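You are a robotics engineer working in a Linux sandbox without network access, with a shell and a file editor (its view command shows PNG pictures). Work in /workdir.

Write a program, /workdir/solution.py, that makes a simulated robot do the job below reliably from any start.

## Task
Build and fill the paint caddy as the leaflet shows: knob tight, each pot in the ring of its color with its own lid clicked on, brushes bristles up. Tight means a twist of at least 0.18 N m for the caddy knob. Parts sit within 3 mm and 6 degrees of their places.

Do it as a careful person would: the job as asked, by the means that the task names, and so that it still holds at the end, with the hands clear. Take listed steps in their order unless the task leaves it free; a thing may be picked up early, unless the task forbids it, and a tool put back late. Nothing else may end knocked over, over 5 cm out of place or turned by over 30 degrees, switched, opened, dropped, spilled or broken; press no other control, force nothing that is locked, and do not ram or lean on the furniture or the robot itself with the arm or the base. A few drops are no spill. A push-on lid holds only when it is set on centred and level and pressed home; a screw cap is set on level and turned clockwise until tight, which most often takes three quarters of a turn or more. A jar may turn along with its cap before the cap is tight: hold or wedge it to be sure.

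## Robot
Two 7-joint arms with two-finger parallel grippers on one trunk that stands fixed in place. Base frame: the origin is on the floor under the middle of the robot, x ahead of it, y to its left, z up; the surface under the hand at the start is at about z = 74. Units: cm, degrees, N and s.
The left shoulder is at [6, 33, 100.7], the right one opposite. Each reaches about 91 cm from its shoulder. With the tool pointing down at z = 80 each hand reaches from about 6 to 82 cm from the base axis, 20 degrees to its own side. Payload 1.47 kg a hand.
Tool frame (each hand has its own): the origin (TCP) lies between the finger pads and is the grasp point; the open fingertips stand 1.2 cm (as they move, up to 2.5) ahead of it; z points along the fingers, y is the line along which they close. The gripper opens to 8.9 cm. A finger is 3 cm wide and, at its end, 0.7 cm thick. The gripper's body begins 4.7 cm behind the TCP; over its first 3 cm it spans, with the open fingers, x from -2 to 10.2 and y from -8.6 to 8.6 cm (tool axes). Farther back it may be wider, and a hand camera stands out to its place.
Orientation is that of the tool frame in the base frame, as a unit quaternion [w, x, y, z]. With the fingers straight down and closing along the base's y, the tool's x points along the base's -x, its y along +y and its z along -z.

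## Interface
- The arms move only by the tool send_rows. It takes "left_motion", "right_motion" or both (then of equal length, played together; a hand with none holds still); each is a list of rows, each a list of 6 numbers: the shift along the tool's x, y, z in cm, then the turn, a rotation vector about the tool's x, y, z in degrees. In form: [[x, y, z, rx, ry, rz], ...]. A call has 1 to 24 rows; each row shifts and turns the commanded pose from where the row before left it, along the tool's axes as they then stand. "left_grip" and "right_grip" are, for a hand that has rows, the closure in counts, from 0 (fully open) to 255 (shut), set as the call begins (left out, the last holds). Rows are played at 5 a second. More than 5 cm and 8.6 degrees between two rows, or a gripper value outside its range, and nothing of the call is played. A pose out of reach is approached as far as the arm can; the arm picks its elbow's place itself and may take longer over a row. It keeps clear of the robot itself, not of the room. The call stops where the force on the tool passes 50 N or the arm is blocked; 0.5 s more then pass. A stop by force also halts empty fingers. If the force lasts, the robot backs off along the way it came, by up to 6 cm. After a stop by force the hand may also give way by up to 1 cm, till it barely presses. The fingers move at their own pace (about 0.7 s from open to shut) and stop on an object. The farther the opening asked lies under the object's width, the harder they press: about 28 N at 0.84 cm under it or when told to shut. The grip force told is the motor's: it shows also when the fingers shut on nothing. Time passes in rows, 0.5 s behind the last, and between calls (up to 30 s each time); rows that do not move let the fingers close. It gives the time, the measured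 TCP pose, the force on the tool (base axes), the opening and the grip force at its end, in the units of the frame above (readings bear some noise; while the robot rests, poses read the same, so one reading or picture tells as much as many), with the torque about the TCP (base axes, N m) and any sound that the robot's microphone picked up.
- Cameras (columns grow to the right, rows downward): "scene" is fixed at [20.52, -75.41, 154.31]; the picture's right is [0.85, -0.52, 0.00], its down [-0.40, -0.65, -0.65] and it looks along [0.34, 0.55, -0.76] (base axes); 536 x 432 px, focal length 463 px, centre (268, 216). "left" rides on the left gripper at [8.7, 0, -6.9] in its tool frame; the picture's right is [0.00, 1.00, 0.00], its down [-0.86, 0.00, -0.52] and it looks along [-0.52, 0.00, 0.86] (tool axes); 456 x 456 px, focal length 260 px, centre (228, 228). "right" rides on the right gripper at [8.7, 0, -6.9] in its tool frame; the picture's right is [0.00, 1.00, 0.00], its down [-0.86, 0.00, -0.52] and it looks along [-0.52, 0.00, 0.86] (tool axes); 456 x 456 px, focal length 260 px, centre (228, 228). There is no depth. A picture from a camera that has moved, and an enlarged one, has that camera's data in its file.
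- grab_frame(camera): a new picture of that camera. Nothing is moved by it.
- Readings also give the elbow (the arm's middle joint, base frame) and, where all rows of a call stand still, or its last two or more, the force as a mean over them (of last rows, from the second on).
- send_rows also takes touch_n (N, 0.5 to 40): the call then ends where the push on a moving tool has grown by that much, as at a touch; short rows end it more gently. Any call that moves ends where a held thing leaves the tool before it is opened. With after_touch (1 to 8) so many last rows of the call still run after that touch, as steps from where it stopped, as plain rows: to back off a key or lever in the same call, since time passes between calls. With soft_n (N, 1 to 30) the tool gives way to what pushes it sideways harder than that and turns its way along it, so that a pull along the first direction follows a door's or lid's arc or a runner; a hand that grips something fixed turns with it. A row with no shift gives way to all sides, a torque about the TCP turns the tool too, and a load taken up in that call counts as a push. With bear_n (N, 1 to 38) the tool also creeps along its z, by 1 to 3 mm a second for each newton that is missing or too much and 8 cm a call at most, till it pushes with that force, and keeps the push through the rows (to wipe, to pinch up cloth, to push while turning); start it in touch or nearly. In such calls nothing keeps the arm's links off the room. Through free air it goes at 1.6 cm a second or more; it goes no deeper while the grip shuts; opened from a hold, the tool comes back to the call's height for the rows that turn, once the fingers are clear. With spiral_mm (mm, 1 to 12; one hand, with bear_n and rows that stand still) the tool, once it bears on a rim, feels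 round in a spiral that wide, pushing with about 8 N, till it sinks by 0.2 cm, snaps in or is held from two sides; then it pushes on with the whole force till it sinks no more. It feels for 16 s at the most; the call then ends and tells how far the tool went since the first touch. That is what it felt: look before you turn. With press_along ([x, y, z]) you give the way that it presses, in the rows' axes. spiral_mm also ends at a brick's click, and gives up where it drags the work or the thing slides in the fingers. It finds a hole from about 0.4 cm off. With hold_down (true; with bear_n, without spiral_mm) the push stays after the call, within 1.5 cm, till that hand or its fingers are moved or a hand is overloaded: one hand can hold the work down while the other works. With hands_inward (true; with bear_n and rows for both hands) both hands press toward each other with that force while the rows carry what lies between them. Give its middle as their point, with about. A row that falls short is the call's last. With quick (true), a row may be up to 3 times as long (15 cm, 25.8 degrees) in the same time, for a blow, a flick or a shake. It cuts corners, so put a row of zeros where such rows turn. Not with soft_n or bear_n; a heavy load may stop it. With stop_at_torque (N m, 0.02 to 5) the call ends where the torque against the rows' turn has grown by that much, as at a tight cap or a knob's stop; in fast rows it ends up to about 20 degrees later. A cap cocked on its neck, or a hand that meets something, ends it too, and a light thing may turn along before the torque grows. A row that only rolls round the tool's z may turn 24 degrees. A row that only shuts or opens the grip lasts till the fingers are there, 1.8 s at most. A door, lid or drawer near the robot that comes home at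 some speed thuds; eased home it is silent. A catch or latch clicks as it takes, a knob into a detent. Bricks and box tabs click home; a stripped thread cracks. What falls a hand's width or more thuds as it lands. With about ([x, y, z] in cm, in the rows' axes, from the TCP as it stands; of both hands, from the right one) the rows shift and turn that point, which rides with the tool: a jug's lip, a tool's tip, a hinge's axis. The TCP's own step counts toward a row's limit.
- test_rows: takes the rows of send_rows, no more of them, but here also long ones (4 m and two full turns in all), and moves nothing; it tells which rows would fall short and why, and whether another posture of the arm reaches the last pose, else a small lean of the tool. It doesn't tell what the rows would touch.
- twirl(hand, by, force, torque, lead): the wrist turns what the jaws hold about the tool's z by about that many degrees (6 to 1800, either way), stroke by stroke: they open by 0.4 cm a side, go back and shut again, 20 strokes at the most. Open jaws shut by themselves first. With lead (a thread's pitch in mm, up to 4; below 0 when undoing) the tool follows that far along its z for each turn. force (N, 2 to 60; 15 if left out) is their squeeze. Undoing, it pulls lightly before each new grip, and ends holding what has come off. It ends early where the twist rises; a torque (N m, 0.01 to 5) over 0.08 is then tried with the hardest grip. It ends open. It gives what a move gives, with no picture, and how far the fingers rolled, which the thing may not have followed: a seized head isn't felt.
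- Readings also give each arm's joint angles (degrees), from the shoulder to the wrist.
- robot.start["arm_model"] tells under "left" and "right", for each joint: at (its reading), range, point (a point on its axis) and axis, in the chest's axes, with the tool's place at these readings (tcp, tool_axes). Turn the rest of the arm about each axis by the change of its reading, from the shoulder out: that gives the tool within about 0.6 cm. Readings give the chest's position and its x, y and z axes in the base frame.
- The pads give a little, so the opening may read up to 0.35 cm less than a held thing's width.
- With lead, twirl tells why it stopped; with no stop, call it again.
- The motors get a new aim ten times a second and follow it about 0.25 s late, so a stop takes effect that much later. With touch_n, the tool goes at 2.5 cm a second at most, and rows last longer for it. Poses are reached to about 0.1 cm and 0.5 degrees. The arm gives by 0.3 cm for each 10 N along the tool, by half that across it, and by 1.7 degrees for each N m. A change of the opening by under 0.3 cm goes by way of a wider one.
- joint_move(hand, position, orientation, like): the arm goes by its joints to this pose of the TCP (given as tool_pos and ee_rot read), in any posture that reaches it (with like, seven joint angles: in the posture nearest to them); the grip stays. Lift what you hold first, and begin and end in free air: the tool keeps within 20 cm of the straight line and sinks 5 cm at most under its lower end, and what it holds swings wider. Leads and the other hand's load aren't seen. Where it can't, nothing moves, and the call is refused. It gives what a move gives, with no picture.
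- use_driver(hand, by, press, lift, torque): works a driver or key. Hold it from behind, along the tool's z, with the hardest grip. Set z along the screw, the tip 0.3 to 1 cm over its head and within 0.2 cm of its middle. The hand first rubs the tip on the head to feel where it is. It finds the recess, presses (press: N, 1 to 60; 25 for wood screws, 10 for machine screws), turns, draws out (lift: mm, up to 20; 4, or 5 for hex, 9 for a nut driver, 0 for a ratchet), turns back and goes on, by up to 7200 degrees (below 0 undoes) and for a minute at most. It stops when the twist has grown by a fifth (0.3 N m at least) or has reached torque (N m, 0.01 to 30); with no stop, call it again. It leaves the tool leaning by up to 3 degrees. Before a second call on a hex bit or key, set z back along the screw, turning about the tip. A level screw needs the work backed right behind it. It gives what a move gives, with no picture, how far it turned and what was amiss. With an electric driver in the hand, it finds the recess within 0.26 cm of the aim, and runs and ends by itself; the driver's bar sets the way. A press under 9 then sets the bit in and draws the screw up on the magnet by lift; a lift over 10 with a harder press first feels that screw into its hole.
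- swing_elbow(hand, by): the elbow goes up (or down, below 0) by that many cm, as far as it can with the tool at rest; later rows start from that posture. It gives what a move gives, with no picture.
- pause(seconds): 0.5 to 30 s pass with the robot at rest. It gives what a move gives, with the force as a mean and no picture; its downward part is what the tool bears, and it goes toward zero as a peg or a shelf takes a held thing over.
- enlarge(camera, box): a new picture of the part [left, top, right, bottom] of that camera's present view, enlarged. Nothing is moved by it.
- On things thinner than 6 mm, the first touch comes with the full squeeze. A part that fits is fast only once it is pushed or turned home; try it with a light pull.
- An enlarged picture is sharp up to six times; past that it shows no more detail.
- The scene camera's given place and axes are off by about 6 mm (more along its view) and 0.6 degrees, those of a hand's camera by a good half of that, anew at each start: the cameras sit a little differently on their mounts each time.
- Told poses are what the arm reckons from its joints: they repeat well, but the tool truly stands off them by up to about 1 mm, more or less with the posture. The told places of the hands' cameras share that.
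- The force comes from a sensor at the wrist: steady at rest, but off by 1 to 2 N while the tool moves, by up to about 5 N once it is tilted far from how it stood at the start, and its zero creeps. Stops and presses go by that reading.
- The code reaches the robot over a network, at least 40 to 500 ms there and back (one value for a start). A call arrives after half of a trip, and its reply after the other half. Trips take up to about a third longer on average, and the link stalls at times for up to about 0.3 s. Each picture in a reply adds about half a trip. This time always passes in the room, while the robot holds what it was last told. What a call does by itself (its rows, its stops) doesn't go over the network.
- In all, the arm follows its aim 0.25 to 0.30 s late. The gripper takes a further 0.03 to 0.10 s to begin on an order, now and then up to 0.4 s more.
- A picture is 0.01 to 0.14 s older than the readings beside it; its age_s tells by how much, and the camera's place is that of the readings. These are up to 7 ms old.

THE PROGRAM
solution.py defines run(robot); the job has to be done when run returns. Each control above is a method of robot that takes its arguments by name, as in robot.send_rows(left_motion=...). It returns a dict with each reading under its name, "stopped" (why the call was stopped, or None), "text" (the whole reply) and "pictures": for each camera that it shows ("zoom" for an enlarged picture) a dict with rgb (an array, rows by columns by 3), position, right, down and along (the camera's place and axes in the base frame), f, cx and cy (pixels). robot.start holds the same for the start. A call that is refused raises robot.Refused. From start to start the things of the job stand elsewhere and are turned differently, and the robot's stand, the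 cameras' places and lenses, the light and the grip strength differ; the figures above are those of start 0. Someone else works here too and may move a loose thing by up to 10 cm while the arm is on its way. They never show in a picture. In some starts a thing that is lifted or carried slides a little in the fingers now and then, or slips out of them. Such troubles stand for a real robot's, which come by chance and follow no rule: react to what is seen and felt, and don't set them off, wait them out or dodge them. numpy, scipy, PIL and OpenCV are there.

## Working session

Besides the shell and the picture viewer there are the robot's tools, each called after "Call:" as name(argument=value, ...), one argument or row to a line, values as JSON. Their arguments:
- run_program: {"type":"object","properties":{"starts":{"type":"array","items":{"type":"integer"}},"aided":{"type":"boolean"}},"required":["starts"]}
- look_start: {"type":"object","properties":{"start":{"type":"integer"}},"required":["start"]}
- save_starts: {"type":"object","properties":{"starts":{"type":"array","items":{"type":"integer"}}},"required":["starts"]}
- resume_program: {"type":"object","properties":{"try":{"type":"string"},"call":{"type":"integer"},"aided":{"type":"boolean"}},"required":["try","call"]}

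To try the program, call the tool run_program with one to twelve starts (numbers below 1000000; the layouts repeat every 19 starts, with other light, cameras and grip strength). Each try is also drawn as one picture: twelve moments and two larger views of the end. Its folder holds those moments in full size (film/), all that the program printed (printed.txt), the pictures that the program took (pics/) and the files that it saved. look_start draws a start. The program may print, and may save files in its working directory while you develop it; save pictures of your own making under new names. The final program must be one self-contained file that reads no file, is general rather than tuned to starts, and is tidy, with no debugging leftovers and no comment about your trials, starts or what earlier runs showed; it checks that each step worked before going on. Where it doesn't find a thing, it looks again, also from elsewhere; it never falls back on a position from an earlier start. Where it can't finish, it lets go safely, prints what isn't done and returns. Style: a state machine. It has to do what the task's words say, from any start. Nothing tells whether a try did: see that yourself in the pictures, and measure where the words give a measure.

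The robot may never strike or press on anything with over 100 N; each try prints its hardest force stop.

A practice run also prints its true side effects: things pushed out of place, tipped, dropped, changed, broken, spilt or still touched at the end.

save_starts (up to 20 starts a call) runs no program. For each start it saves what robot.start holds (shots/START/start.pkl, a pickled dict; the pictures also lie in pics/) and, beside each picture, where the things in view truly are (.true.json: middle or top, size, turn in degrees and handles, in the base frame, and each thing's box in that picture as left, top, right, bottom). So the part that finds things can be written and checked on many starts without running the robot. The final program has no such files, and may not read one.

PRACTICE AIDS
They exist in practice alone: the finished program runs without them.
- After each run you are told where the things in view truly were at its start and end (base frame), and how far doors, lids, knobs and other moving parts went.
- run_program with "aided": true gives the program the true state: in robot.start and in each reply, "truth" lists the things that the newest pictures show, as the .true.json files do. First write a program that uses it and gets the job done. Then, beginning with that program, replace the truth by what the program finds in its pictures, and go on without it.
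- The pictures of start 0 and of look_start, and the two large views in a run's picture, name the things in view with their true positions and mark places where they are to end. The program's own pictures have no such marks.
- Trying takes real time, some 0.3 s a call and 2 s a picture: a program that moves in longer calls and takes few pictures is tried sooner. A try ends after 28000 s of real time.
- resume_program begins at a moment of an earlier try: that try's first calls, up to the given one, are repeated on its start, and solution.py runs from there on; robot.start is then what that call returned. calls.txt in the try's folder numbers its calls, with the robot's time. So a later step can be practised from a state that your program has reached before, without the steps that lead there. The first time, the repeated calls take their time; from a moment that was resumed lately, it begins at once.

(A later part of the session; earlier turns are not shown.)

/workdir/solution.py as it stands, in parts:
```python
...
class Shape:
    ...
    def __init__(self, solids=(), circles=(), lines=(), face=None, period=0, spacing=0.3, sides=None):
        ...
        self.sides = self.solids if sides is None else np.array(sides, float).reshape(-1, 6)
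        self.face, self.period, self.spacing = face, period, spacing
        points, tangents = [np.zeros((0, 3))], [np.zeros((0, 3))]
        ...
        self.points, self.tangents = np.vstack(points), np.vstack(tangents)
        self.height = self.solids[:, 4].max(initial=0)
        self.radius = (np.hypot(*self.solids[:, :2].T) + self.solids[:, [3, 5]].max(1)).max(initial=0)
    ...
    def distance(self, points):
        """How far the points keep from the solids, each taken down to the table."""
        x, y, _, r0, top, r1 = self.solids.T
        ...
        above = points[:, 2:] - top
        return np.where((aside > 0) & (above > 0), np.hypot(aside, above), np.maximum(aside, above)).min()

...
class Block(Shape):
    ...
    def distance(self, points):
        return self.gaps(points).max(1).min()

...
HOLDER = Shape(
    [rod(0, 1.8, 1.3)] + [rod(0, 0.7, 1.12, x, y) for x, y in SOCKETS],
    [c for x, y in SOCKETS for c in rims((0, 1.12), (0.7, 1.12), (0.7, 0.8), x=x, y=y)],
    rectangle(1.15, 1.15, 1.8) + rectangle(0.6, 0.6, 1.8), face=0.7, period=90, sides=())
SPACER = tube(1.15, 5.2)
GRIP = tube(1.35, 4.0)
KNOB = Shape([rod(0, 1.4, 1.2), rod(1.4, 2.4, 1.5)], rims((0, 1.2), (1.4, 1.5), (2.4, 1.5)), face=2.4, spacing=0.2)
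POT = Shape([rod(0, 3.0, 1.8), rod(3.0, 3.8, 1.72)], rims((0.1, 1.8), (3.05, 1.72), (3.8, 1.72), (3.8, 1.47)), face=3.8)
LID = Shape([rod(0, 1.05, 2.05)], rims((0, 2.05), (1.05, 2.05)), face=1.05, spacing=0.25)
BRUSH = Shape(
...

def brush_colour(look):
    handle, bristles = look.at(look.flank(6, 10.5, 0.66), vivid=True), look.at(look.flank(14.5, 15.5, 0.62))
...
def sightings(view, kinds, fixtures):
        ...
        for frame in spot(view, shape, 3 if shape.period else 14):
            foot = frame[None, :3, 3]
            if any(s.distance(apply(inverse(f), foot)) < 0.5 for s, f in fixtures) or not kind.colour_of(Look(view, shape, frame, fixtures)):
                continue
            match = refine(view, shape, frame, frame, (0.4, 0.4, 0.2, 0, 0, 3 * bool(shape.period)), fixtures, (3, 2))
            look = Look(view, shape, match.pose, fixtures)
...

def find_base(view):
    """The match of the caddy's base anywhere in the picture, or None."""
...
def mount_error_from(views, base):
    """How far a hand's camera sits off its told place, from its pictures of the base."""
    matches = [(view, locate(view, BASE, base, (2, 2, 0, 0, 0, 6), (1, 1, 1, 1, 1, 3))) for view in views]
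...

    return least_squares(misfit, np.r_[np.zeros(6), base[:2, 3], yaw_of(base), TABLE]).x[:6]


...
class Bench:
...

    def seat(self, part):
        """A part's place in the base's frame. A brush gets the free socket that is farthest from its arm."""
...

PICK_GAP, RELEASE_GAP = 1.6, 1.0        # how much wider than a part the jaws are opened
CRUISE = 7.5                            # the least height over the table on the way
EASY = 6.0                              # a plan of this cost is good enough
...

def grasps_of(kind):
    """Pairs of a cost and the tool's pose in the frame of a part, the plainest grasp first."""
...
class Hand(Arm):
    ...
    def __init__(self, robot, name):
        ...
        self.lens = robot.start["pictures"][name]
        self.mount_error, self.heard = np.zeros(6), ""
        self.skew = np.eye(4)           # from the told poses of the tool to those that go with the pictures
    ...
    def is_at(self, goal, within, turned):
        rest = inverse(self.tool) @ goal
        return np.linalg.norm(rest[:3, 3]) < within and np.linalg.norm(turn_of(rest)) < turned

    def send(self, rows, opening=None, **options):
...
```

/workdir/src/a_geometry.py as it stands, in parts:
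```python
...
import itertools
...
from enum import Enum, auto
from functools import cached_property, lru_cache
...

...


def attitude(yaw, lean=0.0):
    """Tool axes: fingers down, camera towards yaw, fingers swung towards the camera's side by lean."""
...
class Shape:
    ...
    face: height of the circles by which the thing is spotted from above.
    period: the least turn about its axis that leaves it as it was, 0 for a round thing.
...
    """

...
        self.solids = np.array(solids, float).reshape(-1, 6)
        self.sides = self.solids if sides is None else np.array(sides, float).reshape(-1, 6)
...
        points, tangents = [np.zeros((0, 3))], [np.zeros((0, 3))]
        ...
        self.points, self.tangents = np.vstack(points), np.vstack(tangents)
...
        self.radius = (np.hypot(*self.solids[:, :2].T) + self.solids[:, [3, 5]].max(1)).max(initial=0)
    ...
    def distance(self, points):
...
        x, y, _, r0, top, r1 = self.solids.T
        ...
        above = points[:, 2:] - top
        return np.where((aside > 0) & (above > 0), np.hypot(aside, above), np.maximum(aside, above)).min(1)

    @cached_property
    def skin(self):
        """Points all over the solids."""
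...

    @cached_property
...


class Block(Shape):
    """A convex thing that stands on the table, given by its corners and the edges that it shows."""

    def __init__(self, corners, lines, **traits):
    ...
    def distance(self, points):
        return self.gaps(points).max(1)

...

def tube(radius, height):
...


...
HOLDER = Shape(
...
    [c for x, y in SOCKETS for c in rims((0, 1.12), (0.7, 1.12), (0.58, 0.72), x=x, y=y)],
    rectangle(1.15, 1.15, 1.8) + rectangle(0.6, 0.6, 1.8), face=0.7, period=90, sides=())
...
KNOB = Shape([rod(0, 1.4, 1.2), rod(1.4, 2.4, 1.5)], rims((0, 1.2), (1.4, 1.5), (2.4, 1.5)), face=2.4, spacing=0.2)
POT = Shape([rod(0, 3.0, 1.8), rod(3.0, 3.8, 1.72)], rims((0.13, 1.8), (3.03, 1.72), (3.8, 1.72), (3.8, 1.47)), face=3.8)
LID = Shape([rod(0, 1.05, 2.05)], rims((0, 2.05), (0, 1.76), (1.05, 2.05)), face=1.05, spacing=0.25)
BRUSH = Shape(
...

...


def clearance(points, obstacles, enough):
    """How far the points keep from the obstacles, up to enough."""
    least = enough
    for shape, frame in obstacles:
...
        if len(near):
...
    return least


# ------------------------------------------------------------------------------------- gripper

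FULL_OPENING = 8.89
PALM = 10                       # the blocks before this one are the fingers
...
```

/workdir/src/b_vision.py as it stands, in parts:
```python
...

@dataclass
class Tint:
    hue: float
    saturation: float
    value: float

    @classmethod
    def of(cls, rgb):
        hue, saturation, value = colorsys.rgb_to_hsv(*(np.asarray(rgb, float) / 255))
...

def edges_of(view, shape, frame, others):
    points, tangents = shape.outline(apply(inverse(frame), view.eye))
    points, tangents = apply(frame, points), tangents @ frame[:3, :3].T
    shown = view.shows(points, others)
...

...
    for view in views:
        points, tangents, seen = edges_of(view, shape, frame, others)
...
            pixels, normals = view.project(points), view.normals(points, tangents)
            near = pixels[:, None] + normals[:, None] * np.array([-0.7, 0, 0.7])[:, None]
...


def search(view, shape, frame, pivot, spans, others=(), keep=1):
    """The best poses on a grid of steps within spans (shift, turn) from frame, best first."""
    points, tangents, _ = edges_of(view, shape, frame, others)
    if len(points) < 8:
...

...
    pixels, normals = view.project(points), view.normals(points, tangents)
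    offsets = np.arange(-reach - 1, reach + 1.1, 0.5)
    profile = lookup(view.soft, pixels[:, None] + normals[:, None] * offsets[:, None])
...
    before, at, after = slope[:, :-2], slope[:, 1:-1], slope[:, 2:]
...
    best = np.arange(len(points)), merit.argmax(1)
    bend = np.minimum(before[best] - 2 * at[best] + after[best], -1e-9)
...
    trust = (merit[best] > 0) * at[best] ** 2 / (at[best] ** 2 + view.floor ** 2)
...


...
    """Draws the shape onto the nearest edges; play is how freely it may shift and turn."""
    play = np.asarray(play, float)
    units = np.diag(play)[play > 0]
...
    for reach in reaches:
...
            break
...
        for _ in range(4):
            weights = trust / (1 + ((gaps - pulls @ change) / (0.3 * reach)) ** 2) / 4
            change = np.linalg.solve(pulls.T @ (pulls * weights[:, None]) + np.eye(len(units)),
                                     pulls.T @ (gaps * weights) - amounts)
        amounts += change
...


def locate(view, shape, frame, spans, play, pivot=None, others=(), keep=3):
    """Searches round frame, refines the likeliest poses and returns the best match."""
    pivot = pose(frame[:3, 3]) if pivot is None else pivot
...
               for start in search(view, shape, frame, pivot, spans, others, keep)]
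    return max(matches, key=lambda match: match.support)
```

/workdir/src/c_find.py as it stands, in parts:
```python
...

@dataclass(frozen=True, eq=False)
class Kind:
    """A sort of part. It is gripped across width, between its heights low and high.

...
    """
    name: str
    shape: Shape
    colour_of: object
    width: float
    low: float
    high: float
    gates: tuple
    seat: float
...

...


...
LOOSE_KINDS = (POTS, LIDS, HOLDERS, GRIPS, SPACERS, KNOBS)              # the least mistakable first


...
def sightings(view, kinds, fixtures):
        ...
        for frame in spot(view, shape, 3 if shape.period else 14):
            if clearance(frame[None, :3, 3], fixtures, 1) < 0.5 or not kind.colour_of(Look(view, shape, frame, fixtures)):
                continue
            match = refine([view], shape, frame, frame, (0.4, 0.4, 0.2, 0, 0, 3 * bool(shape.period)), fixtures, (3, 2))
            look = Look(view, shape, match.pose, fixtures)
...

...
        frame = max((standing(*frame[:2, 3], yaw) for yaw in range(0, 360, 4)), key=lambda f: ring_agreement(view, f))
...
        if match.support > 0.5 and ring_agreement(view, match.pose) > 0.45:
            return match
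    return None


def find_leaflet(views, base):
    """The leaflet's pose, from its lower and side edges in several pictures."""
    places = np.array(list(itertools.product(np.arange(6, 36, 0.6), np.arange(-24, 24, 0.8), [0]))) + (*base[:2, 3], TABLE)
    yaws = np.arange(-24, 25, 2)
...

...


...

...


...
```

Call:
resume_program(
  try="015_start27",
  call=141,
  aided=true,
)

```text
start 27: the program ran to its end; ended at 448 s after 8 calls; force stops 0; side effects: none; picture: runs/016_start27/film.png
truly, at the start (base frame, cm): caddy base middle [62.0, 3.0, 81.0], turned -90.0 degrees; red paint pot middle [70.7, 36.4, 75.9], turned 163.0 degrees; orange paint pot middle [58.2, 29.0, 75.9], turned -101.0 degrees; yellow paint pot middle [60.9, 18.2, 75.9], turned -129.0 degrees; green paint pot middle [73.5, 47.1, 75.9], turned -121.0 degrees; blue paint pot middle [57.8, 35.5, 75.9], turned -39.0 degrees; purple paint pot middle [41.2, 26.7, 75.9], turned -143.0 degrees; spacer tube middle [35.3, 34.4, 76.6], turned 74.0 degrees; brush holder middle [51.7, 44.8, 74.9], turned 21.0 degrees; carrying grip middle [71.5, 29.1, 76.0], turned 49.0 degrees; chubby brush middle [68.8, -14.2, 83.1], turned 91.0 degrees; chubby brush middle [68.8, -19.7, 83.1], turned 161.0 degrees; chubby brush middle [68.9, -25.2, 83.1], turned -129.0 degrees; chubby brush middle [68.9, -30.7, 83.1], turned -59.0 degrees; red pot lid middle [54.7, -22.5, 74.6], turned 55.0 degrees; orange pot lid middle [42.6, -11.6, 74.6], turned -172.0 degrees
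truly, at the end (base frame, cm): caddy base middle [62.0, 3.0, 81.0], turned -90.0 degrees; red paint pot middle [70.7, 36.4, 75.9], turned 163.0 degrees; orange paint pot middle [58.2, 29.0, 75.9], turned -101.0 degrees; yellow paint pot middle [60.9, 18.2, 75.9], turned -129.0 degrees; green paint pot middle [73.5, 47.1, 75.9], turned -121.0 degrees; blue paint pot middle [57.8, 35.5, 75.9], turned -39.0 degrees; purple paint pot middle [41.2, 26.7, 75.9], turned -143.0 degrees; spacer tube middle [62.0, 3.1, 78.4], turned 39.0 degrees; brush holder middle [62.0, 3.0, 81.9], turned -91.0 degrees; carrying grip middle [62.1, 3.0, 84.8], turned 18.0 degrees; chubby brush middle [68.8, -14.2, 83.1], turned 91.0 degrees; chubby brush middle [68.8, -19.7, 83.1], turned 161.0 degrees; red pot lid middle [54.7, -22.5, 74.6], turned 55.0 degrees; orange pot lid middle [42.6, -11.6, 74.6], turned -172.0 degrees; green pot lid middle [43.1, 8.3, 74.6], turned 168.0 degrees; blue pot lid middle [83.2, -30.6, 74.6], turned 60.0 degrees
0.3 the twist at the wrist rose to the torque asked for ['time_s: 413.2', 'fingers rolled: 22.0', 'strokes: 2', 'stopped: the twist at the wrist rose to the torque asked for'] [('caddy base', -90.0, [74.0, 88.0])]
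0.36 the twist at the wrist rose to the torque asked for ['time_s: 424.3', 'fingers rolled: 2.0', 'strokes: 2', 'stopped: the twist at the wrist rose to the torque asked for'] [('caddy base', -90.0, [74.0, 88.0])]
0.44 None ['time_s: 433.1', 'fingers rolled: 90.0', 'strokes: 2'] [('caddy base', -90.0, [74.0, 88.0])]
0.55 None ['time_s: 447.9', 'fingers rolled: 90.0', 'strokes: 2'] [('caddy base', -90.0, [74.0, 88.0])]
```

```bash
cd /workdir && cp -r src /tmp/src_v1 && cat > dev/ed.py <<'EOF'
def sub(path, old, new, count=1):
    path = '/workdir/' + path
    s = open(path).read()
    assert s.count(old) >= 1, (path, old)
    open(path, 'w').write(s.replace(old, new, count))
def between(path, start, end, new):
    """Replaces from the first 'start' up to (not including) the next 'end' (None: end of file)."""
    path = '/workdir/' + path
    s = open(path).read()
    a = s.index(start); b = len(s) if end is None else s.index(end, a + len(start))
    open(path, 'w').write(s[:a] + new + s[b:])
EOF
for r in 015_start19 015_start21 015_start27; do dev/brief.sh runs/$r/log.txt | grep -B6 "TIGHTEN" | grep -E "hold:|touch_n" | cut -c1-120; done
python3 - <<'EOF'
exec(open('/workdir/dev/ed.py').read())
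# ---------------------------------------------------------------- geometry
p = 'src/a_geometry.py'
sub(p, '''    period: the least turn about its axis that leaves it as it was, 0 for a round thing.
    """

    def __init__(self, solids=(), circles=(), lines=(), face=None, period=0, spacing=0.3, sides=None):''',
'''    period: the least turn about its axis that leaves it as it was, 0 for a round thing.
    reversible: whether it is the same upside down. sides: the solids whose flanks show, if not all.
    """

    def __init__(self, solids=(), circles=(), lines=(), face=None, period=0, reversible=False, spacing=0.3, sides=None):''')
sub(p, "self.face, self.period, self.spacing = face, period, spacing", "self.face, self.period, self.reversible, self.spacing = face, period, reversible, spacing")
sub(p, "self.height = self.solids[:, 4].max(initial=0)", "self.height = max(self.solids[:, 4].max(initial=0), face or 0)")
sub(p, '"""How far the points keep from the solids, each taken down to the table."""', '"""How far each point keeps from the solids, which are taken down to the table."""')
sub(p, "np.maximum(aside, above)).min()", "np.maximum(aside, above)).min(1)")
sub(p, "return self.gaps(points).max(1).min()", "return self.gaps(points).max(1)")
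between(p, '''    @cached_property
    def skin(self):''', '\n\nclass Block', '''    @cached_property
    def skin(self):
        """Points all over the solids."""
        rings = [(x, y, z, max(r0, r1)) for x, y, z0, r0, z1, r1 in self.solids for z in spread(z0, z1, 1.0)]
        rings += [(x, y, z, r0 / 2) for x, y, z0, r0, z1, _ in self.solids if r0 > 1.2 for z in (z0, z1)]
        return np.array([(x, y, z) + radius * heading(a) for x, y, z, radius in rings for a in range(0, 360, 30)])

    @cached_property
    def symmetries(self):
        """The turns that leave it as it was."""
        spins = [standing(0, 0, yaw, 0) for yaw in np.arange(0, 360, self.period or 7.5)]
        return spins + [pose(Z * self.height, rot(Y * 180)) @ spin for spin in spins if self.reversible]
''')
between(p, 'def tube(radius, height):', '\n\nHUES', '''def tube(radius, height):
    edges = rims(*[pair for z, inward in ((0, 0.08), (height, -0.08)) for pair in ((z, radius), (z, 0.84), (z + inward, 0.755))])
    return Shape([rod(0.06, height - 0.06, radius)], edges, face=height, reversible=True)
''')
sub(p, "SPACER = tube(1.15, 5.2)\nGRIP = tube(1.35, 4.0)", "SPACER = tube(1.16, 5.2)\nGRIP = tube(1.36, 4.0)")
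sub(p, "[rod(0, 1.8, 1.3)] + [rod(0, 0.7, 1.12, x, y) for x, y in SOCKETS],", "[rod(0, 1.8, 1.3)] + [rod(0, 0.6, 1.12, x, y) for x, y in SOCKETS],")
sub(p, "rims((0, 1.12), (0.7, 1.12), (0.7, 0.8), x=x, y=y)", "rims((0, 1.12), (0.7, 1.12), (0.58, 0.72), x=x, y=y)")
sub(p, "rims((0, 2.05), (1.05, 2.05)), face=1.05", "rims((0, 2.05), (0, 1.76), (1.05, 2.05)), face=1.05")
sub(p, "rims((0.1, 1.8), (3.05, 1.72), (3.8, 1.72), (3.8, 1.47))", "rims((0.13, 1.8), (3.03, 1.72), (3.8, 1.72), (3.8, 1.47))")
sub(p, '''

# ------------------------------------------------------------------------------------- gripper''', '''

def gaps_to(points, shape, frame):
    """How far each point keeps from a thing and from the room under it."""
    if frame[2, 2] > 0.99:
        return shape.distance(apply(inverse(frame), points))
    return Shape([rod(0, z, 0.15, x, y) for x, y, z in apply(frame, shape.skin)]).distance(points)


def clearance(points, obstacles, enough):
    """How far the points keep from the obstacles, up to enough."""
    least = enough
    for shape, frame in obstacles:
        sine, cosine = np.hypot(*frame[:2, 2]), max(frame[2, 2], 0)
        near = points[points[:, 2] < frame[2, 3] + cosine * shape.height + sine * shape.radius + least]
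        near = near[np.hypot(*(near[:, :2] - frame[:2, 3]).T) < shape.radius + sine * shape.height + least]
        if len(near):
            least = min(least, gaps_to(near, shape, frame).min())
    return least


# ------------------------------------------------------------------------------------- gripper''')
sub(p, '''def attitude(yaw, lean=0.0):''', '''def angle_between(a, b):
    return float(np.linalg.norm(turn_of(inverse(a) @ b)))


def attitude(yaw, lean=0.0):''')

# ---------------------------------------------------------------- vision
p = 'src/b_vision.py'
between(p, '@dataclass\nclass Match', '\n\ndef edges_of', '''@dataclass
class Match:
    """A shape laid over pictures: how well the edges agree, what share of them shows and how many points."""
    pose: np.ndarray
    support: float
    seen: float
    count: int
''')
between(p, 'def support(view', '\n\ndef search', '''def support(views, shape, frame, others=()):
    agreements, shares = [], []
    for view in views:
        points, tangents, seen = edges_of(view, shape, frame, others)
        shares.append(seen)
        if len(points) >= 8:
            pixels, normals = view.project(points), view.normals(points, tangents)
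            near = pixels[:, None] + normals[:, None] * np.array([-0.7, 0, 0.7])[:, None]
            agreements.extend((lookup(view.edges, near) * doubled(normals)[:, None]).sum(2).max(1))
    return Match(frame, float(np.mean(agreements or [0])), float(np.mean(shares)), len(agreements))
''')
between(p, 'def refine(view', None, '''def nearest_edges(view, points, tangents, reach, nudges):
    """For each point: the way in pixels to the nearest edge, how sure that is, and how each nudge moves it."""
    pixels, normals = view.project(points), view.normals(points, tangents)
    offsets = np.arange(-reach - 1, reach + 1.1, 0.5)
    profile = lookup(view.soft, pixels[:, None] + normals[:, None] * offsets[:, None])
    slope, offsets = np.linalg.norm(profile[:, 2:] - profile[:, :-2], axis=2), offsets[2:-2]
    before, at, after = slope[:, :-2], slope[:, 1:-1], slope[:, 2:]
    merit = ((at >= before) & (at > after)) * at / (at + 2 * view.floor) * np.exp(-(offsets / reach) ** 2)
    best = np.arange(len(points)), merit.argmax(1)
    bend = np.minimum(before[best] - 2 * at[best] + after[best], -1e-9)
    gaps = offsets[best[1]] + 0.25 * (before[best] - after[best]) / bend
    trust = (merit[best] > 0) * at[best] ** 2 / (at[best] ** 2 + view.floor ** 2)
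    return gaps, trust, np.column_stack([((view.project(apply(nudge, points)) - pixels) * normals).sum(1) for nudge in nudges])


def refine(views, shape, frame, pivot, play, others=(), reaches=(5, 3, 2, 2)):
    """Draws the shape onto the nearest edges; play is how freely it may shift and turn."""
    play = np.asarray(play, float)
    units = np.diag(play)[play > 0]
    amounts, nudges = np.zeros(len(units)), [moved(np.eye(4), pivot, 0.01 * unit) for unit in units]
    for reach in reaches:
        outlines = [(view, *edges_of(view, shape, moved(frame, pivot, amounts @ units), others)[:2]) for view in views]
        found = [nearest_edges(*outline, reach, nudges) for outline in outlines if len(outline[1]) >= 8]
        if not found:
            break
        gaps, trust, pulls = (np.concatenate(column) for column in zip(*found))
        pulls, change = pulls / 0.01, np.zeros(len(units))
        for _ in range(4):
            weights = trust / (1 + ((gaps - pulls @ change) / (0.3 * reach)) ** 2) / 4
            change = np.linalg.solve(pulls.T @ (pulls * weights[:, None]) + np.eye(len(units)),
                                     pulls.T @ (gaps * weights) - amounts)
        amounts += change
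    return support(views, shape, moved(frame, pivot, amounts @ units), others)


def locate(view, shape, frame, spans, play, pivot=None, others=(), keep=3):
    """Searches round frame, refines the likeliest poses and returns the best match."""
    pivot = pose(frame[:3, 3]) if pivot is None else pivot
    matches = [refine([view], shape, start, start @ inverse(frame) @ pivot, play, others)
               for start in search(view, shape, frame, pivot, spans, others, keep)]
    return max(matches, key=lambda match: match.support)
''')

# ---------------------------------------------------------------- finding
p = 'src/c_find.py'
between(p, 'def brush_colour(look):', '@dataclass(frozen', '')
between(p, '@dataclass(frozen=True, eq=False)\nclass Kind', '\n\n@dataclass\nclass Sighting', '''@dataclass(frozen=True, eq=False)
class Kind:
    """A sort of part. It is gripped across width, between its heights low and high.

    On its way onto the base its underside meets something at the heights in gates. It ends at seat,
    and counts as home when it is seen within slack of that height.
    """
    name: str
    shape: Shape
    colour_of: object
    width: float
    low: float
    high: float
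    gates: tuple
    seat: float
    slack: float

    def is_home(self, offset, leeway=1.0):
        """Whether a part with this pose in the frame of its seat sits there."""
        return (np.hypot(*offset[:2, 3]) < 0.2 + self.slack * leeway and abs(offset[2, 3]) < self.slack * leeway
                and tilt_of(offset) < 3 + 2 * leeway)


SPACERS = Kind("spacer", SPACER, spacer_colour, 2.3, 3.9, 5.2, (STUD_TOP, POST_TOP), DECK, 0.35)
HOLDERS = Kind("brush holder", HOLDER, holder_colour, 2.3, 0.9, 1.8, (STUD_TOP, POST_TOP), 7.0, 0.35)
GRIPS = Kind("carrying grip", GRIP, grip_colour, 2.7, 1.8, 4.0, (STUD_TOP, POST_TOP), 8.8, 0.35)
KNOBS = Kind("knob", KNOB, knob_colour, 3.0, 1.0, 2.4, (STUD_TOP,), 12.9, 0.3)
POTS = Kind("pot", POT, pot_colour, 3.6, 1.8, 3.0, (RING_TOP,), DECK, 0.3)
LIDS = Kind("lid", LID, lid_colour, 4.1, 0.3, 1.05, (5.6,), 4.9, 0.2)
BRUSHES = Kind("brush", BRUSH, None, 1.25, 11.75, 14.2, (7.7, SOCKET_TOP), 1.85, 0.75)
LOOSE_KINDS = (POTS, LIDS, HOLDERS, GRIPS, SPACERS, KNOBS)              # the least mistakable first
''')
sub(p, '''            foot = frame[None, :3, 3]
            if any(s.distance(apply(inverse(f), foot)) < 0.5 for s, f in fixtures) or not''', '''            if clearance(frame[None, :3, 3], fixtures, 1) < 0.5 or not''')
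sub(p, "match = refine(view, shape, frame, frame,", "match = refine([view], shape, frame, frame,")
between(p, 'def find_base(view):', '\n\ndef find_leaflet', '''def find_base(view, riders=()):
    """The match of the caddy's base anywhere in the picture, or None. riders are the parts on it."""
    for frame in spot(view, BASE, 3, 0.25):
        frame = max((standing(*frame[:2, 3], yaw) for yaw in range(0, 360, 4)), key=lambda f: ring_agreement(view, f))
        others = [(part.shape, frame @ part.place) for part in riders]
        match = locate(view, BASE, frame, (0.6, 0.6, 0, 0, 0, 8), (0.5, 0.5, 0.4, 0.4, 0.4, 3), others=others)
        if match.support > 0.5 and ring_agreement(view, match.pose) > 0.45:
            return match
    return None
''')
sub(p, '''    """How far a hand's camera sits off its told place, from its pictures of the base."""''', '''    """How far a hand's camera sits off its told place, from its pictures of the base. None if they disagree."""''')
sub(p, '''    return least_squares(misfit, np.r_[np.zeros(6), base[:2, 3], yaw_of(base), TABLE]).x[:6]
''', '''    best = least_squares(misfit, np.r_[np.zeros(6), base[:2, 3], yaw_of(base), TABLE])
    return best.x[:6] if len(seen) == len(views) and best.cost < 60 else None


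# ------------------------------------------------------------------- finding a part that fell

# hue, how far from it, saturation from and to, brightness from and to (against the picture's median)
WINDOWS = {**{colour: (hue, 38 if colour == "green" else 18, 0.4, 1, 0.2, 9) for colour, hue in HUES.items()},
           "teal": (190, 18, 0.45, 1, 0.2, 9), "gold": (46, 13, 0.35, 1, 0.2, 9), "brown": (10, 35, 0.1, 1, 0, 1.0),
           "black": (0, 181, 0, 0.4, 0, 0.8), "grey": (0, 181, 0, 0.3, 0.5, 9)}


def colour_map(view, colour):
    """1 where the picture may show a part of this colour, else 0."""
    hue, saturation, value = cv2.split(cv2.cvtColor(view.soft ** 2, cv2.COLOR_RGB2HSV))
    value = value / np.median(value[view.free > 0])
    middle, within, palest, fullest, darkest, brightest = WINDOWS[colour]
    return ((abs(wrap(hue - middle)) < within) & (saturation >= palest) & (saturation <= fullest)
            & (value >= darkest) & (value <= brightest)).astype(np.float32)


def all_ways_up(shape):
    """Turns that cover every way in which the shape can lie."""
    step = np.degrees(0.9 / np.hypot(shape.radius, shape.height / 2))
    tilts = spread(0, 90, step)
    for tilt in tilts if shape.reversible else np.r_[tilts, 90 + tilts[1:]]:
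        for azimuth in spread(0, 360, step / max(np.sin(np.radians(tilt)), 0.01))[1:]:
            for spin in spread(0, shape.period, step)[1:] if shape.period else [0]:
                yield rot(Z * azimuth) @ rot(Y * tilt) @ rot(Z * spin)


def likely_middles(views, maps, shape, around, others, reach=16.0, cell=0.4):
    """Points that have the part's colour, and edges near by, in all the pictures that show them."""
    ticks, size = np.arange(-reach, reach, cell), np.hypot(shape.radius, shape.height / 2)
    points = np.stack(np.meshgrid(ticks, ticks, np.arange(0.55, 10, cell)), -1).reshape(-1, 3) + (*around[:2], TABLE)
    votes, scores = np.zeros(len(points)), np.zeros(len(points))
    for view, colours in zip(views, maps):
        scale = view.scale(np.array([*around[:2], TABLE]))
        edgy = cv2.GaussianBlur(np.linalg.norm(view.edges, axis=2) * colours, (0, 0), 0.6 * min(shape.radius, 2) * scale)
        merit = lookup(cv2.GaussianBlur(colours, (0, 0), 0.35 * min(shape.radius, 2) * scale) * np.minimum(edgy / 0.08, 1), view.project(points))
        shown = view.shows(points, others)
        votes += shown
        scores += shown * np.log(merit + 0.02)
    scores = np.where(votes >= 2, scores / np.maximum(votes, 1), -np.inf)
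    points, scores = points[scores > np.log(0.3)], scores[scores > np.log(0.3)]
    propped = np.any([gaps_to(points, *other) < size for other in others], axis=0)
    kept = np.flatnonzero(propped | (points[:, 2] < TABLE + size))
    kept = kept[np.argsort(-scores[kept])[:12000 if shape.radius < 3 and size < 4 else 2500]]
    return points[kept], propped[kept]


def find_fallen(views, shape, colour, around, others, hunches):
    """The pose of a part that lies in any way near around, or None. hunches are poses that are tried too."""
    maps, middle = [colour_map(view, colour) for view in views], Z * shape.height / 2
    fields = [cv2.GaussianBlur(view.edges * view.free[..., None], (0, 0), 0.17 * view.scale(np.array([*around[:2], TABLE]))) for view in views]
    points, propped = likely_middles(views, maps, shape, around, others)
    guesses = []
    for axes in all_ways_up(shape):
        air = points[:, 2] + ((shape.skin - middle) @ axes[2]).min() - TABLE
        places = points[(air > -0.3) & (propped | (air < 0.3))]
        if len(places):
            scores = np.zeros(len(places))
            for view, field in zip(views, fields):
                edge, tangents = shape.outline((view.eye - np.median(places, axis=0)) @ axes + middle)
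                stride = 1 + len(edge) // 45
                edge, tangents = (edge[::stride] - middle) @ axes.T, tangents[::stride] @ axes.T
                normals = view.normals(np.median(places, axis=0) + edge, tangents)
                scores += np.einsum("kni,ni->k", lookup(field, view.project(places[:, None] + edge)), doubled(normals)) / len(edge)
            guesses += [(scores[k], pose(places[k] - axes @ middle, axes)) for k in np.argsort(-scores)[:3]]
    starts = sorted(hunches, key=lambda frame: -support(views, shape, frame, others).support)[:6]
    for _, frame in sorted(guesses, key=lambda guess: -guess[0]):
        if len(starts) < 50 and all(np.linalg.norm(frame[:3, 3] - other[:3, 3]) > 0.9 for other in starts):
            starts.append(frame)
    best, most = None, 0.0
    for frame in starts:
        match = refine(views, shape, frame, frame @ pose(middle), (0.5, 0.5, 0.5, 12, 12, 12 * bool(shape.period)), others, (7, 5, 3, 2, 2))
        flesh = apply(match.pose, shape.skin * (0.8, 0.8, 0.9) + 0.1 * middle)
        share = np.mean([value for view, colours in zip(views, maps)
                         for value in lookup(colours, view.project(flesh))[view.shows(flesh, others)]] or [0])
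        twin = any(other is shape and np.linalg.norm(apply(place, middle) - apply(match.pose, middle)) < 1 for other, place in others)
        merit = (match.support - 0.35) * match.count * share
        if match.support > 0.5 and match.seen > 0.3 and share > 0.35 and flesh[:, 2].min() > TABLE - 0.4 and not twin and merit > most:
            best, most = match.pose, merit
    return best
''')

# ---------------------------------------------------------------- bench
p = 'src/d_bench.py'
between(p, '@dataclass(eq=False)\nclass Part', '\n\nclass Bench', '''@dataclass(eq=False)
class Part(Thing):
    kind: Kind = None
    colour: str = None
    fast: bool = False          # screwed tight or clicked on
    fallen: bool = False        # it may be anywhere and any way up
    last_seen: np.ndarray = None
    setbacks: tuple = ()        # the poses of the tool at which something went wrong with it

    def __str__(self):
        return f"{self.colour} {self.kind.name}"

    def lose(self, near, fallen=True):
        self.place, self.carrier, self.last_seen, self.fallen = None, None, near[:3, 3], fallen
''')
between(p, '    def seat(self, part):', '    def note(self', '''    def vacant(self, part, carrier, places):
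        taken = [other.place for other in self.parts if other.carrier is carrier and other.kind is part.kind and other is not part]
        return [place for place in places if all(apart(place, other) > 1 for other in taken)]

    def seats(self, part):
        """The places on the base that are open to a part. A brush's sockets come farthest first."""
        spots = SOCKETS if part.kind is BRUSHES else [RINGS.get(part.colour, (0, 0))]
        seats = self.vacant(part, self.base, [pose((*spot, part.kind.seat)) for spot in spots])
        return sorted(seats, key=lambda seat: -apart(self.base.pose @ seat, standing(0, self.rack.pose[1, 3])))

    def holes(self, part):
        """The places in the rack that are open to a part."""
        return self.vacant(part, self.rack, [pose((x, 0, RACK_FLOOR)) for x in RACK_HOLES if part.kind is BRUSHES])

    def berths(self, part):
        return [(self.base, seat) for seat in self.seats(part)] + [(self.rack, hole) for hole in self.holes(part)]

    def settle(self, part, frame):
        """Takes note of where a lost part was found: in its seat, upright on the table or otherwise."""
        for carrier, place in self.berths(part):
            if part.kind.is_home(inverse(carrier.pose @ place) @ frame) and (part.fast or part.kind not in (KNOBS, LIDS)):
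                part.carrier, part.place, part.fallen = carrier, place, False
                return
        if not part.shape.period:
            frame = pose(frame[:3, 3], rot(Z * bearing(frame[:3, 2])) @ rot(Y * tilt_of(frame)))
        air = apply(frame, part.shape.skin)[:, 2].min() - TABLE
        part.fast, part.fallen = False, tilt_of(frame) > 8 or air > 0.5
        if part.fallen:
            part.place = shifted(frame, -Z * air) if air < 0.3 else frame
        else:
            part.place = standing(*frame[:2, 3], yaw_of(frame) if part.shape.period else 0)

''')
sub(p, '''    def loose(self):
        return [part for part in self.parts if part.carrier is None]
''', '''    def loose(self):
        """The parts that stand upright on the table."""
        return [part for part in self.parts if part.carrier is None and not part.fallen and part.kind is not BRUSHES]
''')

# ---------------------------------------------------------------- planning
p = 'src/e_plan.py'
sub(p, "PICK_GAP, RELEASE_GAP = 1.6, 1.0        # how much wider than a part the jaws are opened\n",
       "WIDE_GAP, NARROW_GAP = 1.6, 1.0         # how much wider than a part the jaws are opened\n")
between(p, 'def clearance(points', 'def grasps_of', '')
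between(p, 'def grasps_of(kind):', '\n\ndef release_height', '''def grasps_from_above(kind):
    """Pairs of a cost and the tool's pose in the frame of a part, the plainest grasp first."""
    options = [(lean, 0.0) for lean in (0, 10, -10, 15, 17.5, 20, -20, 22.5, 25, 30, -30, 35, 40, 45, 50)]
    options += [(lean, slide) for lean in (0, 10, -10) for slide in (0.6, -0.6) if kind in (POTS, BRUSHES)]
    grasps = []
    for lean, slide in options:
        slope, depth, side = np.tan(np.radians(abs(lean))), (kind.high - kind.low) / 2, 1 if lean >= 0 else -1
        overlap = -depth * slope, min(depth / max(slope, 1e-9), 3.0 * np.hypot(1, slope) - depth * slope)
        lowest_corner, axes = np.array([slide - side * np.mean(overlap), 0, kind.low]), attitude(0, lean)
        grasps.append((abs(lean) / 20 + abs(slide), pose(lowest_corner - axes @ (-side * 1.5, 0, fingertip(kind.width)), axes)))
    return sorted(grasps, key=lambda grasp: grasp[0])


def grasps_from_aside(kind):
    """Slanting grasps, by which a part that lies on its side can be stood up."""
    grasps, depth = [], min(kind.width / 2 - 0.18, 1.0)
    for lean, share in itertools.product((55, 60, 50, 45, -30, -35, -40, -45, -50, -55, -60), (0.55, 0.72, 0.4)):
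        slope, side, axes = np.tan(np.radians(abs(lean))), np.sign(lean), attitude(0, lean)
        height = max(share * kind.shape.height + depth * (slope - 1 / slope) / 2, 3 * np.sin(np.radians(abs(lean))) + 0.25)
        far_corner = np.array([side * depth, 0, height])
        cost = 1 + abs(abs(lean) - 45) / 20 + 3 * abs(share - 0.55)
        grasps.append((cost, pose(far_corner - axes @ (side * 1.5, 0, fingertip(kind.width)), axes)))
    return sorted(grasps, key=lambda grasp: grasp[0])


def grasps_for(kind, frame):
    tilt = tilt_of(frame)
    return (grasps_from_above(kind) if tilt < 60 else []) + (grasps_from_aside(kind) if tilt > 30 else [])
''')
between(p, 'class Planner:', None, '''class Planner:
    """Chooses the hand and the stances for moving one part. Costs at or over a bound count as infinite."""

    def __init__(self, bench, hands, part):
        self.bench, self.hands, self.part, self.kind = bench, hands, part, part.kind
        self.obstacles = bench.obstacles(part)

    def stance(self, hand, grasp, frame, gap, rise, bound=np.inf):
        """The cost of holding the part in frame, with reach to lift it straight by rise, and its best turn."""
        nearby = [(shape, f) for shape, f in self.obstacles if apart(f, frame) < shape.radius + 12]
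        face = apply(frame, circle(self.kind.high, self.kind.width / 2))
        options = []
        for turn in self.part.shape.symmetries:
            tool = frame @ turn @ grasp
            if abs(tool[2, 1]) < 0.3 and tool[2, 2] < -0.45:
                shunned = sum(3 * np.exp(-angle_between(bad, tool) / 25) for bad in self.part.setbacks if apart(bad, tool) < 6)
                strain = hand.strain(tool) + 0.5 * hand.strain(shifted(tool, Z * rise))
                options.append((strain + shunned + 10 * abs(tool[2, 1]), tool, turn))
        best = np.inf, None
        for strain, tool, turn in sorted(options, key=lambda option: option[0]):
            if strain >= min(bound, best[0]):
                break
            body = hand.body(tool, self.kind.width + gap)
            room = clearance(body, self.obstacles, 2.0)
            if room > 0.15 and body[:, 2].min() > TABLE + 0.08:
                eye, hidden = (tool @ CAMERA)[:3, 3] + 3 * Z, np.zeros(len(face), bool)
                for shape, f in nearby:
                    hidden |= shape.hides(apply(inverse(f), face), apply(inverse(f), eye), 0)
                cost = strain + (2.0 / room - 1) + 4 * hidden.mean()
                if cost < min(bound, best[0]):
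                    best = cost, turn
        return best

    def at(self, hand, grasp, frame, bound=np.inf):
        """The cost of taking the part from frame or setting it there, and frame turned to suit the hand."""
        gap = NARROW_GAP if self.part.fallen else WIDE_GAP
        cost, turn = self.stance(hand, grasp, frame, gap, 6.0 if self.kind is BRUSHES else 3.0, bound)
        return cost, None if turn is None else frame @ turn

    def on_base(self, hand, grasp, bound=np.inf):
        """The cost of putting the part on the base, and its place there. It may take a later seat at a cost."""
        height, best = release_height(self.kind, grasp), (np.inf, None)
        for rank, seat in enumerate(self.bench.seats(self.part)):
            frame = shifted(self.bench.base.pose @ seat, Z * (height - self.kind.seat))
            cost, turn = self.stance(hand, grasp, frame, NARROW_GAP, self.kind.gates[0] + 4.0 - height, min(bound, best[0]) - 8 * rank)
            if turn is not None:
                best = cost + 8 * rank, seat @ turn
        return best

    def direct(self, frame):
        """The best plan that takes the part from frame straight to its seat, or None."""
        best, bound = None, np.inf
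        grasps = grasps_from_above(KNOBS)[:1] if self.kind is KNOBS else grasps_for(self.kind, frame)
        for (cost, grasp), hand in itertools.product(grasps, self.hands):
            pick_cost, start = self.at(hand, grasp, frame, bound - cost)
            if start is not None:
                seat_cost, seat = self.on_base(hand, grasp, bound - cost - pick_cost)
                if seat is not None:
                    bound = cost + pick_cost + seat_cost
                    best = Plan(bound, self.part, hand, grasp, start, seat, self.bench.base)
        return best

    def havens(self):
        """Pairs of a carrier and a place where the part can wait: holes of the rack, or roomy spots on the table."""
        if self.kind is BRUSHES:
            return [(self.bench.rack, hole) for hole in self.bench.holes(self.part)]
        spots = [standing(x, y) for x in np.arange(34, 56, 3.0) for y in np.arange(-36, 37, 3.0)]
        spots.sort(key=lambda spot: 0.07 * apart(spot, standing(44, 0)) - clearance(spot[None, :3, 3], self.obstacles, 9))
        chosen = []
        for spot in spots:
            if len(chosen) < 4 and all(apart(spot, other) > 8 for other in chosen):
                chosen.append(spot)
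        return [(None, spot) for spot in chosen]

    def to_haven(self, hand, grasp, haven, bound=np.inf):
        carrier, place = haven
        frame = place if carrier is None else carrier.pose @ place
        cost, turned = self.at(hand, grasp, frame, bound)
        return None if turned is None else Plan(cost, self.part, hand, grasp, None, place @ inverse(frame) @ turned, carrier)

    def relay(self, frame):
        """The best plan that sets the part down where another hand or grasp can take it on, or None."""
        best, bound = None, np.inf
        for carrier, place in self.havens():
            onward = self.direct(place if carrier is None else carrier.pose @ place)
            for (cost, grasp), hand in itertools.product(grasps_for(self.kind, frame), self.hands if onward else ()):
                pick_cost, start = self.at(hand, grasp, frame, bound - cost)
                plan = start is not None and self.to_haven(hand, grasp, (carrier, place), bound - cost - pick_cost)
                if plan:
                    bound = cost + pick_cost + plan.cost
                    best = replace(plan, cost=bound + onward.cost + 2, start=start)
            if best:
                break
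        return best

    def set_aside(self, hand, grasp):
        """A plan that frees the hand of the part that it holds with grasp, or None."""
        return next(filter(None, (self.to_haven(hand, grasp, haven) for haven in self.havens())), None)

    def best(self):
        plans = [self.direct(self.part.pose)]
        if plans[0] is None or plans[0].cost > EASY and self.kind is not BRUSHES:
            plans.append(self.relay(self.part.pose))
        return min(filter(None, plans), key=lambda plan: plan.cost, default=None)


def next_plan(bench, hands, parts):
    """A plan for one of these parts. Fallen ones come first, then those whose seats are hardest to reach."""
    def urgency(part):
        seat = bench.base.pose @ bench.seats(part)[0]
        return part.fallen, min(apart(seat, pose(hand.shoulder)) for hand in hands) - 0.01 * apart(seat, part.pose)

    plans = []
    for part in sorted(parts, key=urgency, reverse=True):
        plans.append(Planner(bench, hands, part).best())
        if plans[-1] and (plans[-1].cost <= EASY or part.fallen):
            return plans[-1]
    return min(filter(None, plans), key=lambda plan: plan.cost + 1.5 * plans.index(plan), default=None)


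def clearing_plan(bench, hands, part):
    """A plan that takes a near neighbour out of the way of a part, or None."""
    neighbours = [other for other in bench.loose() if other is not part and apart(other.pose, part.pose) < 16]
    neighbours.sort(key=lambda other: apart(other.pose, part.pose))
    return next(filter(None, (Planner(bench, hands, other).relay(other.pose) for other in neighbours)), None)
''')
sub('src/a_geometry.py', "from dataclasses import dataclass\n", "from dataclasses import dataclass, replace\n")

p = 'src/f_hand.py'
sub(p, '''    """A step did not work."""
''', '''    """A step did not work."""


class BaseMoved(Trouble):
    """The base is not where it was last seen."""
''')
sub(p, 'self.mount_error, self.heard = np.zeros(6), ""', 'self.mount_error, self.calibrated, self.heard = np.zeros(6), False, ""')
sub(p, '''        rest = inverse(self.tool) @ goal
        return np.linalg.norm(rest[:3, 3]) < within and np.linalg.norm(turn_of(rest)) < turned
''', '''        return np.linalg.norm(self.tool[:3, 3] - goal[:3, 3]) < within and angle_between(self.tool, goal) < turned
''')
sub(p, '''    def set_jaws(self, opening):''', '''    def rise(self, by):
        if by > 0:
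            self.move(self.drawn_in(shifted(self.tool, Z * by)))

    def set_jaws(self, opening):''')
sub(p, '''    def raise_elbow(self):''', '''    def twirl(self, by, **options):
        """Turns the held thing on a fine thread and returns why that was stopped, if it was."""
        self.reply = self.robot.twirl(hand=self.name, by=by, lead=float(np.sign(by)), **options)
        return self.reply["stopped"]

    def raise_elbow(self):''')
EOF
```

```text
 234.9       hold: origin in tool [ 0.03 -0.01  3.44] change [0.   0.   0.01] turn [ 0.  0. -0.]
 239.2    #137 l 19 {'touch_n': 4} p [60.48, -6.28, 90.77] F [0.1, 0.2, 0.2] o 2.97  stopped in row 11 (left hand): TOUC
 474.8       hold: origin in tool [-0.04  0.02  3.48] change [-0.  0.  0.] turn [-0. -0.  0.]
 481.8    #225 r 19 {'touch_n': 4} p [62.0, -11.92, 90.85] F [-0.5, 0.0, 0.0] o 2.96  stopped in row 14 (right hand): TO
 231.5       hold: origin in tool [ 0.   -0.    3.45] change [ 0.01 -0.   -0.01] turn [0. 0. 0.]
 235.4    #138 l 19 {'touch_n': 4} p [62.04, 2.97, 91.2] F [-0.3, 0.6, -0.1] o 2.95  stopped in row 10 (left hand): TOUC
```

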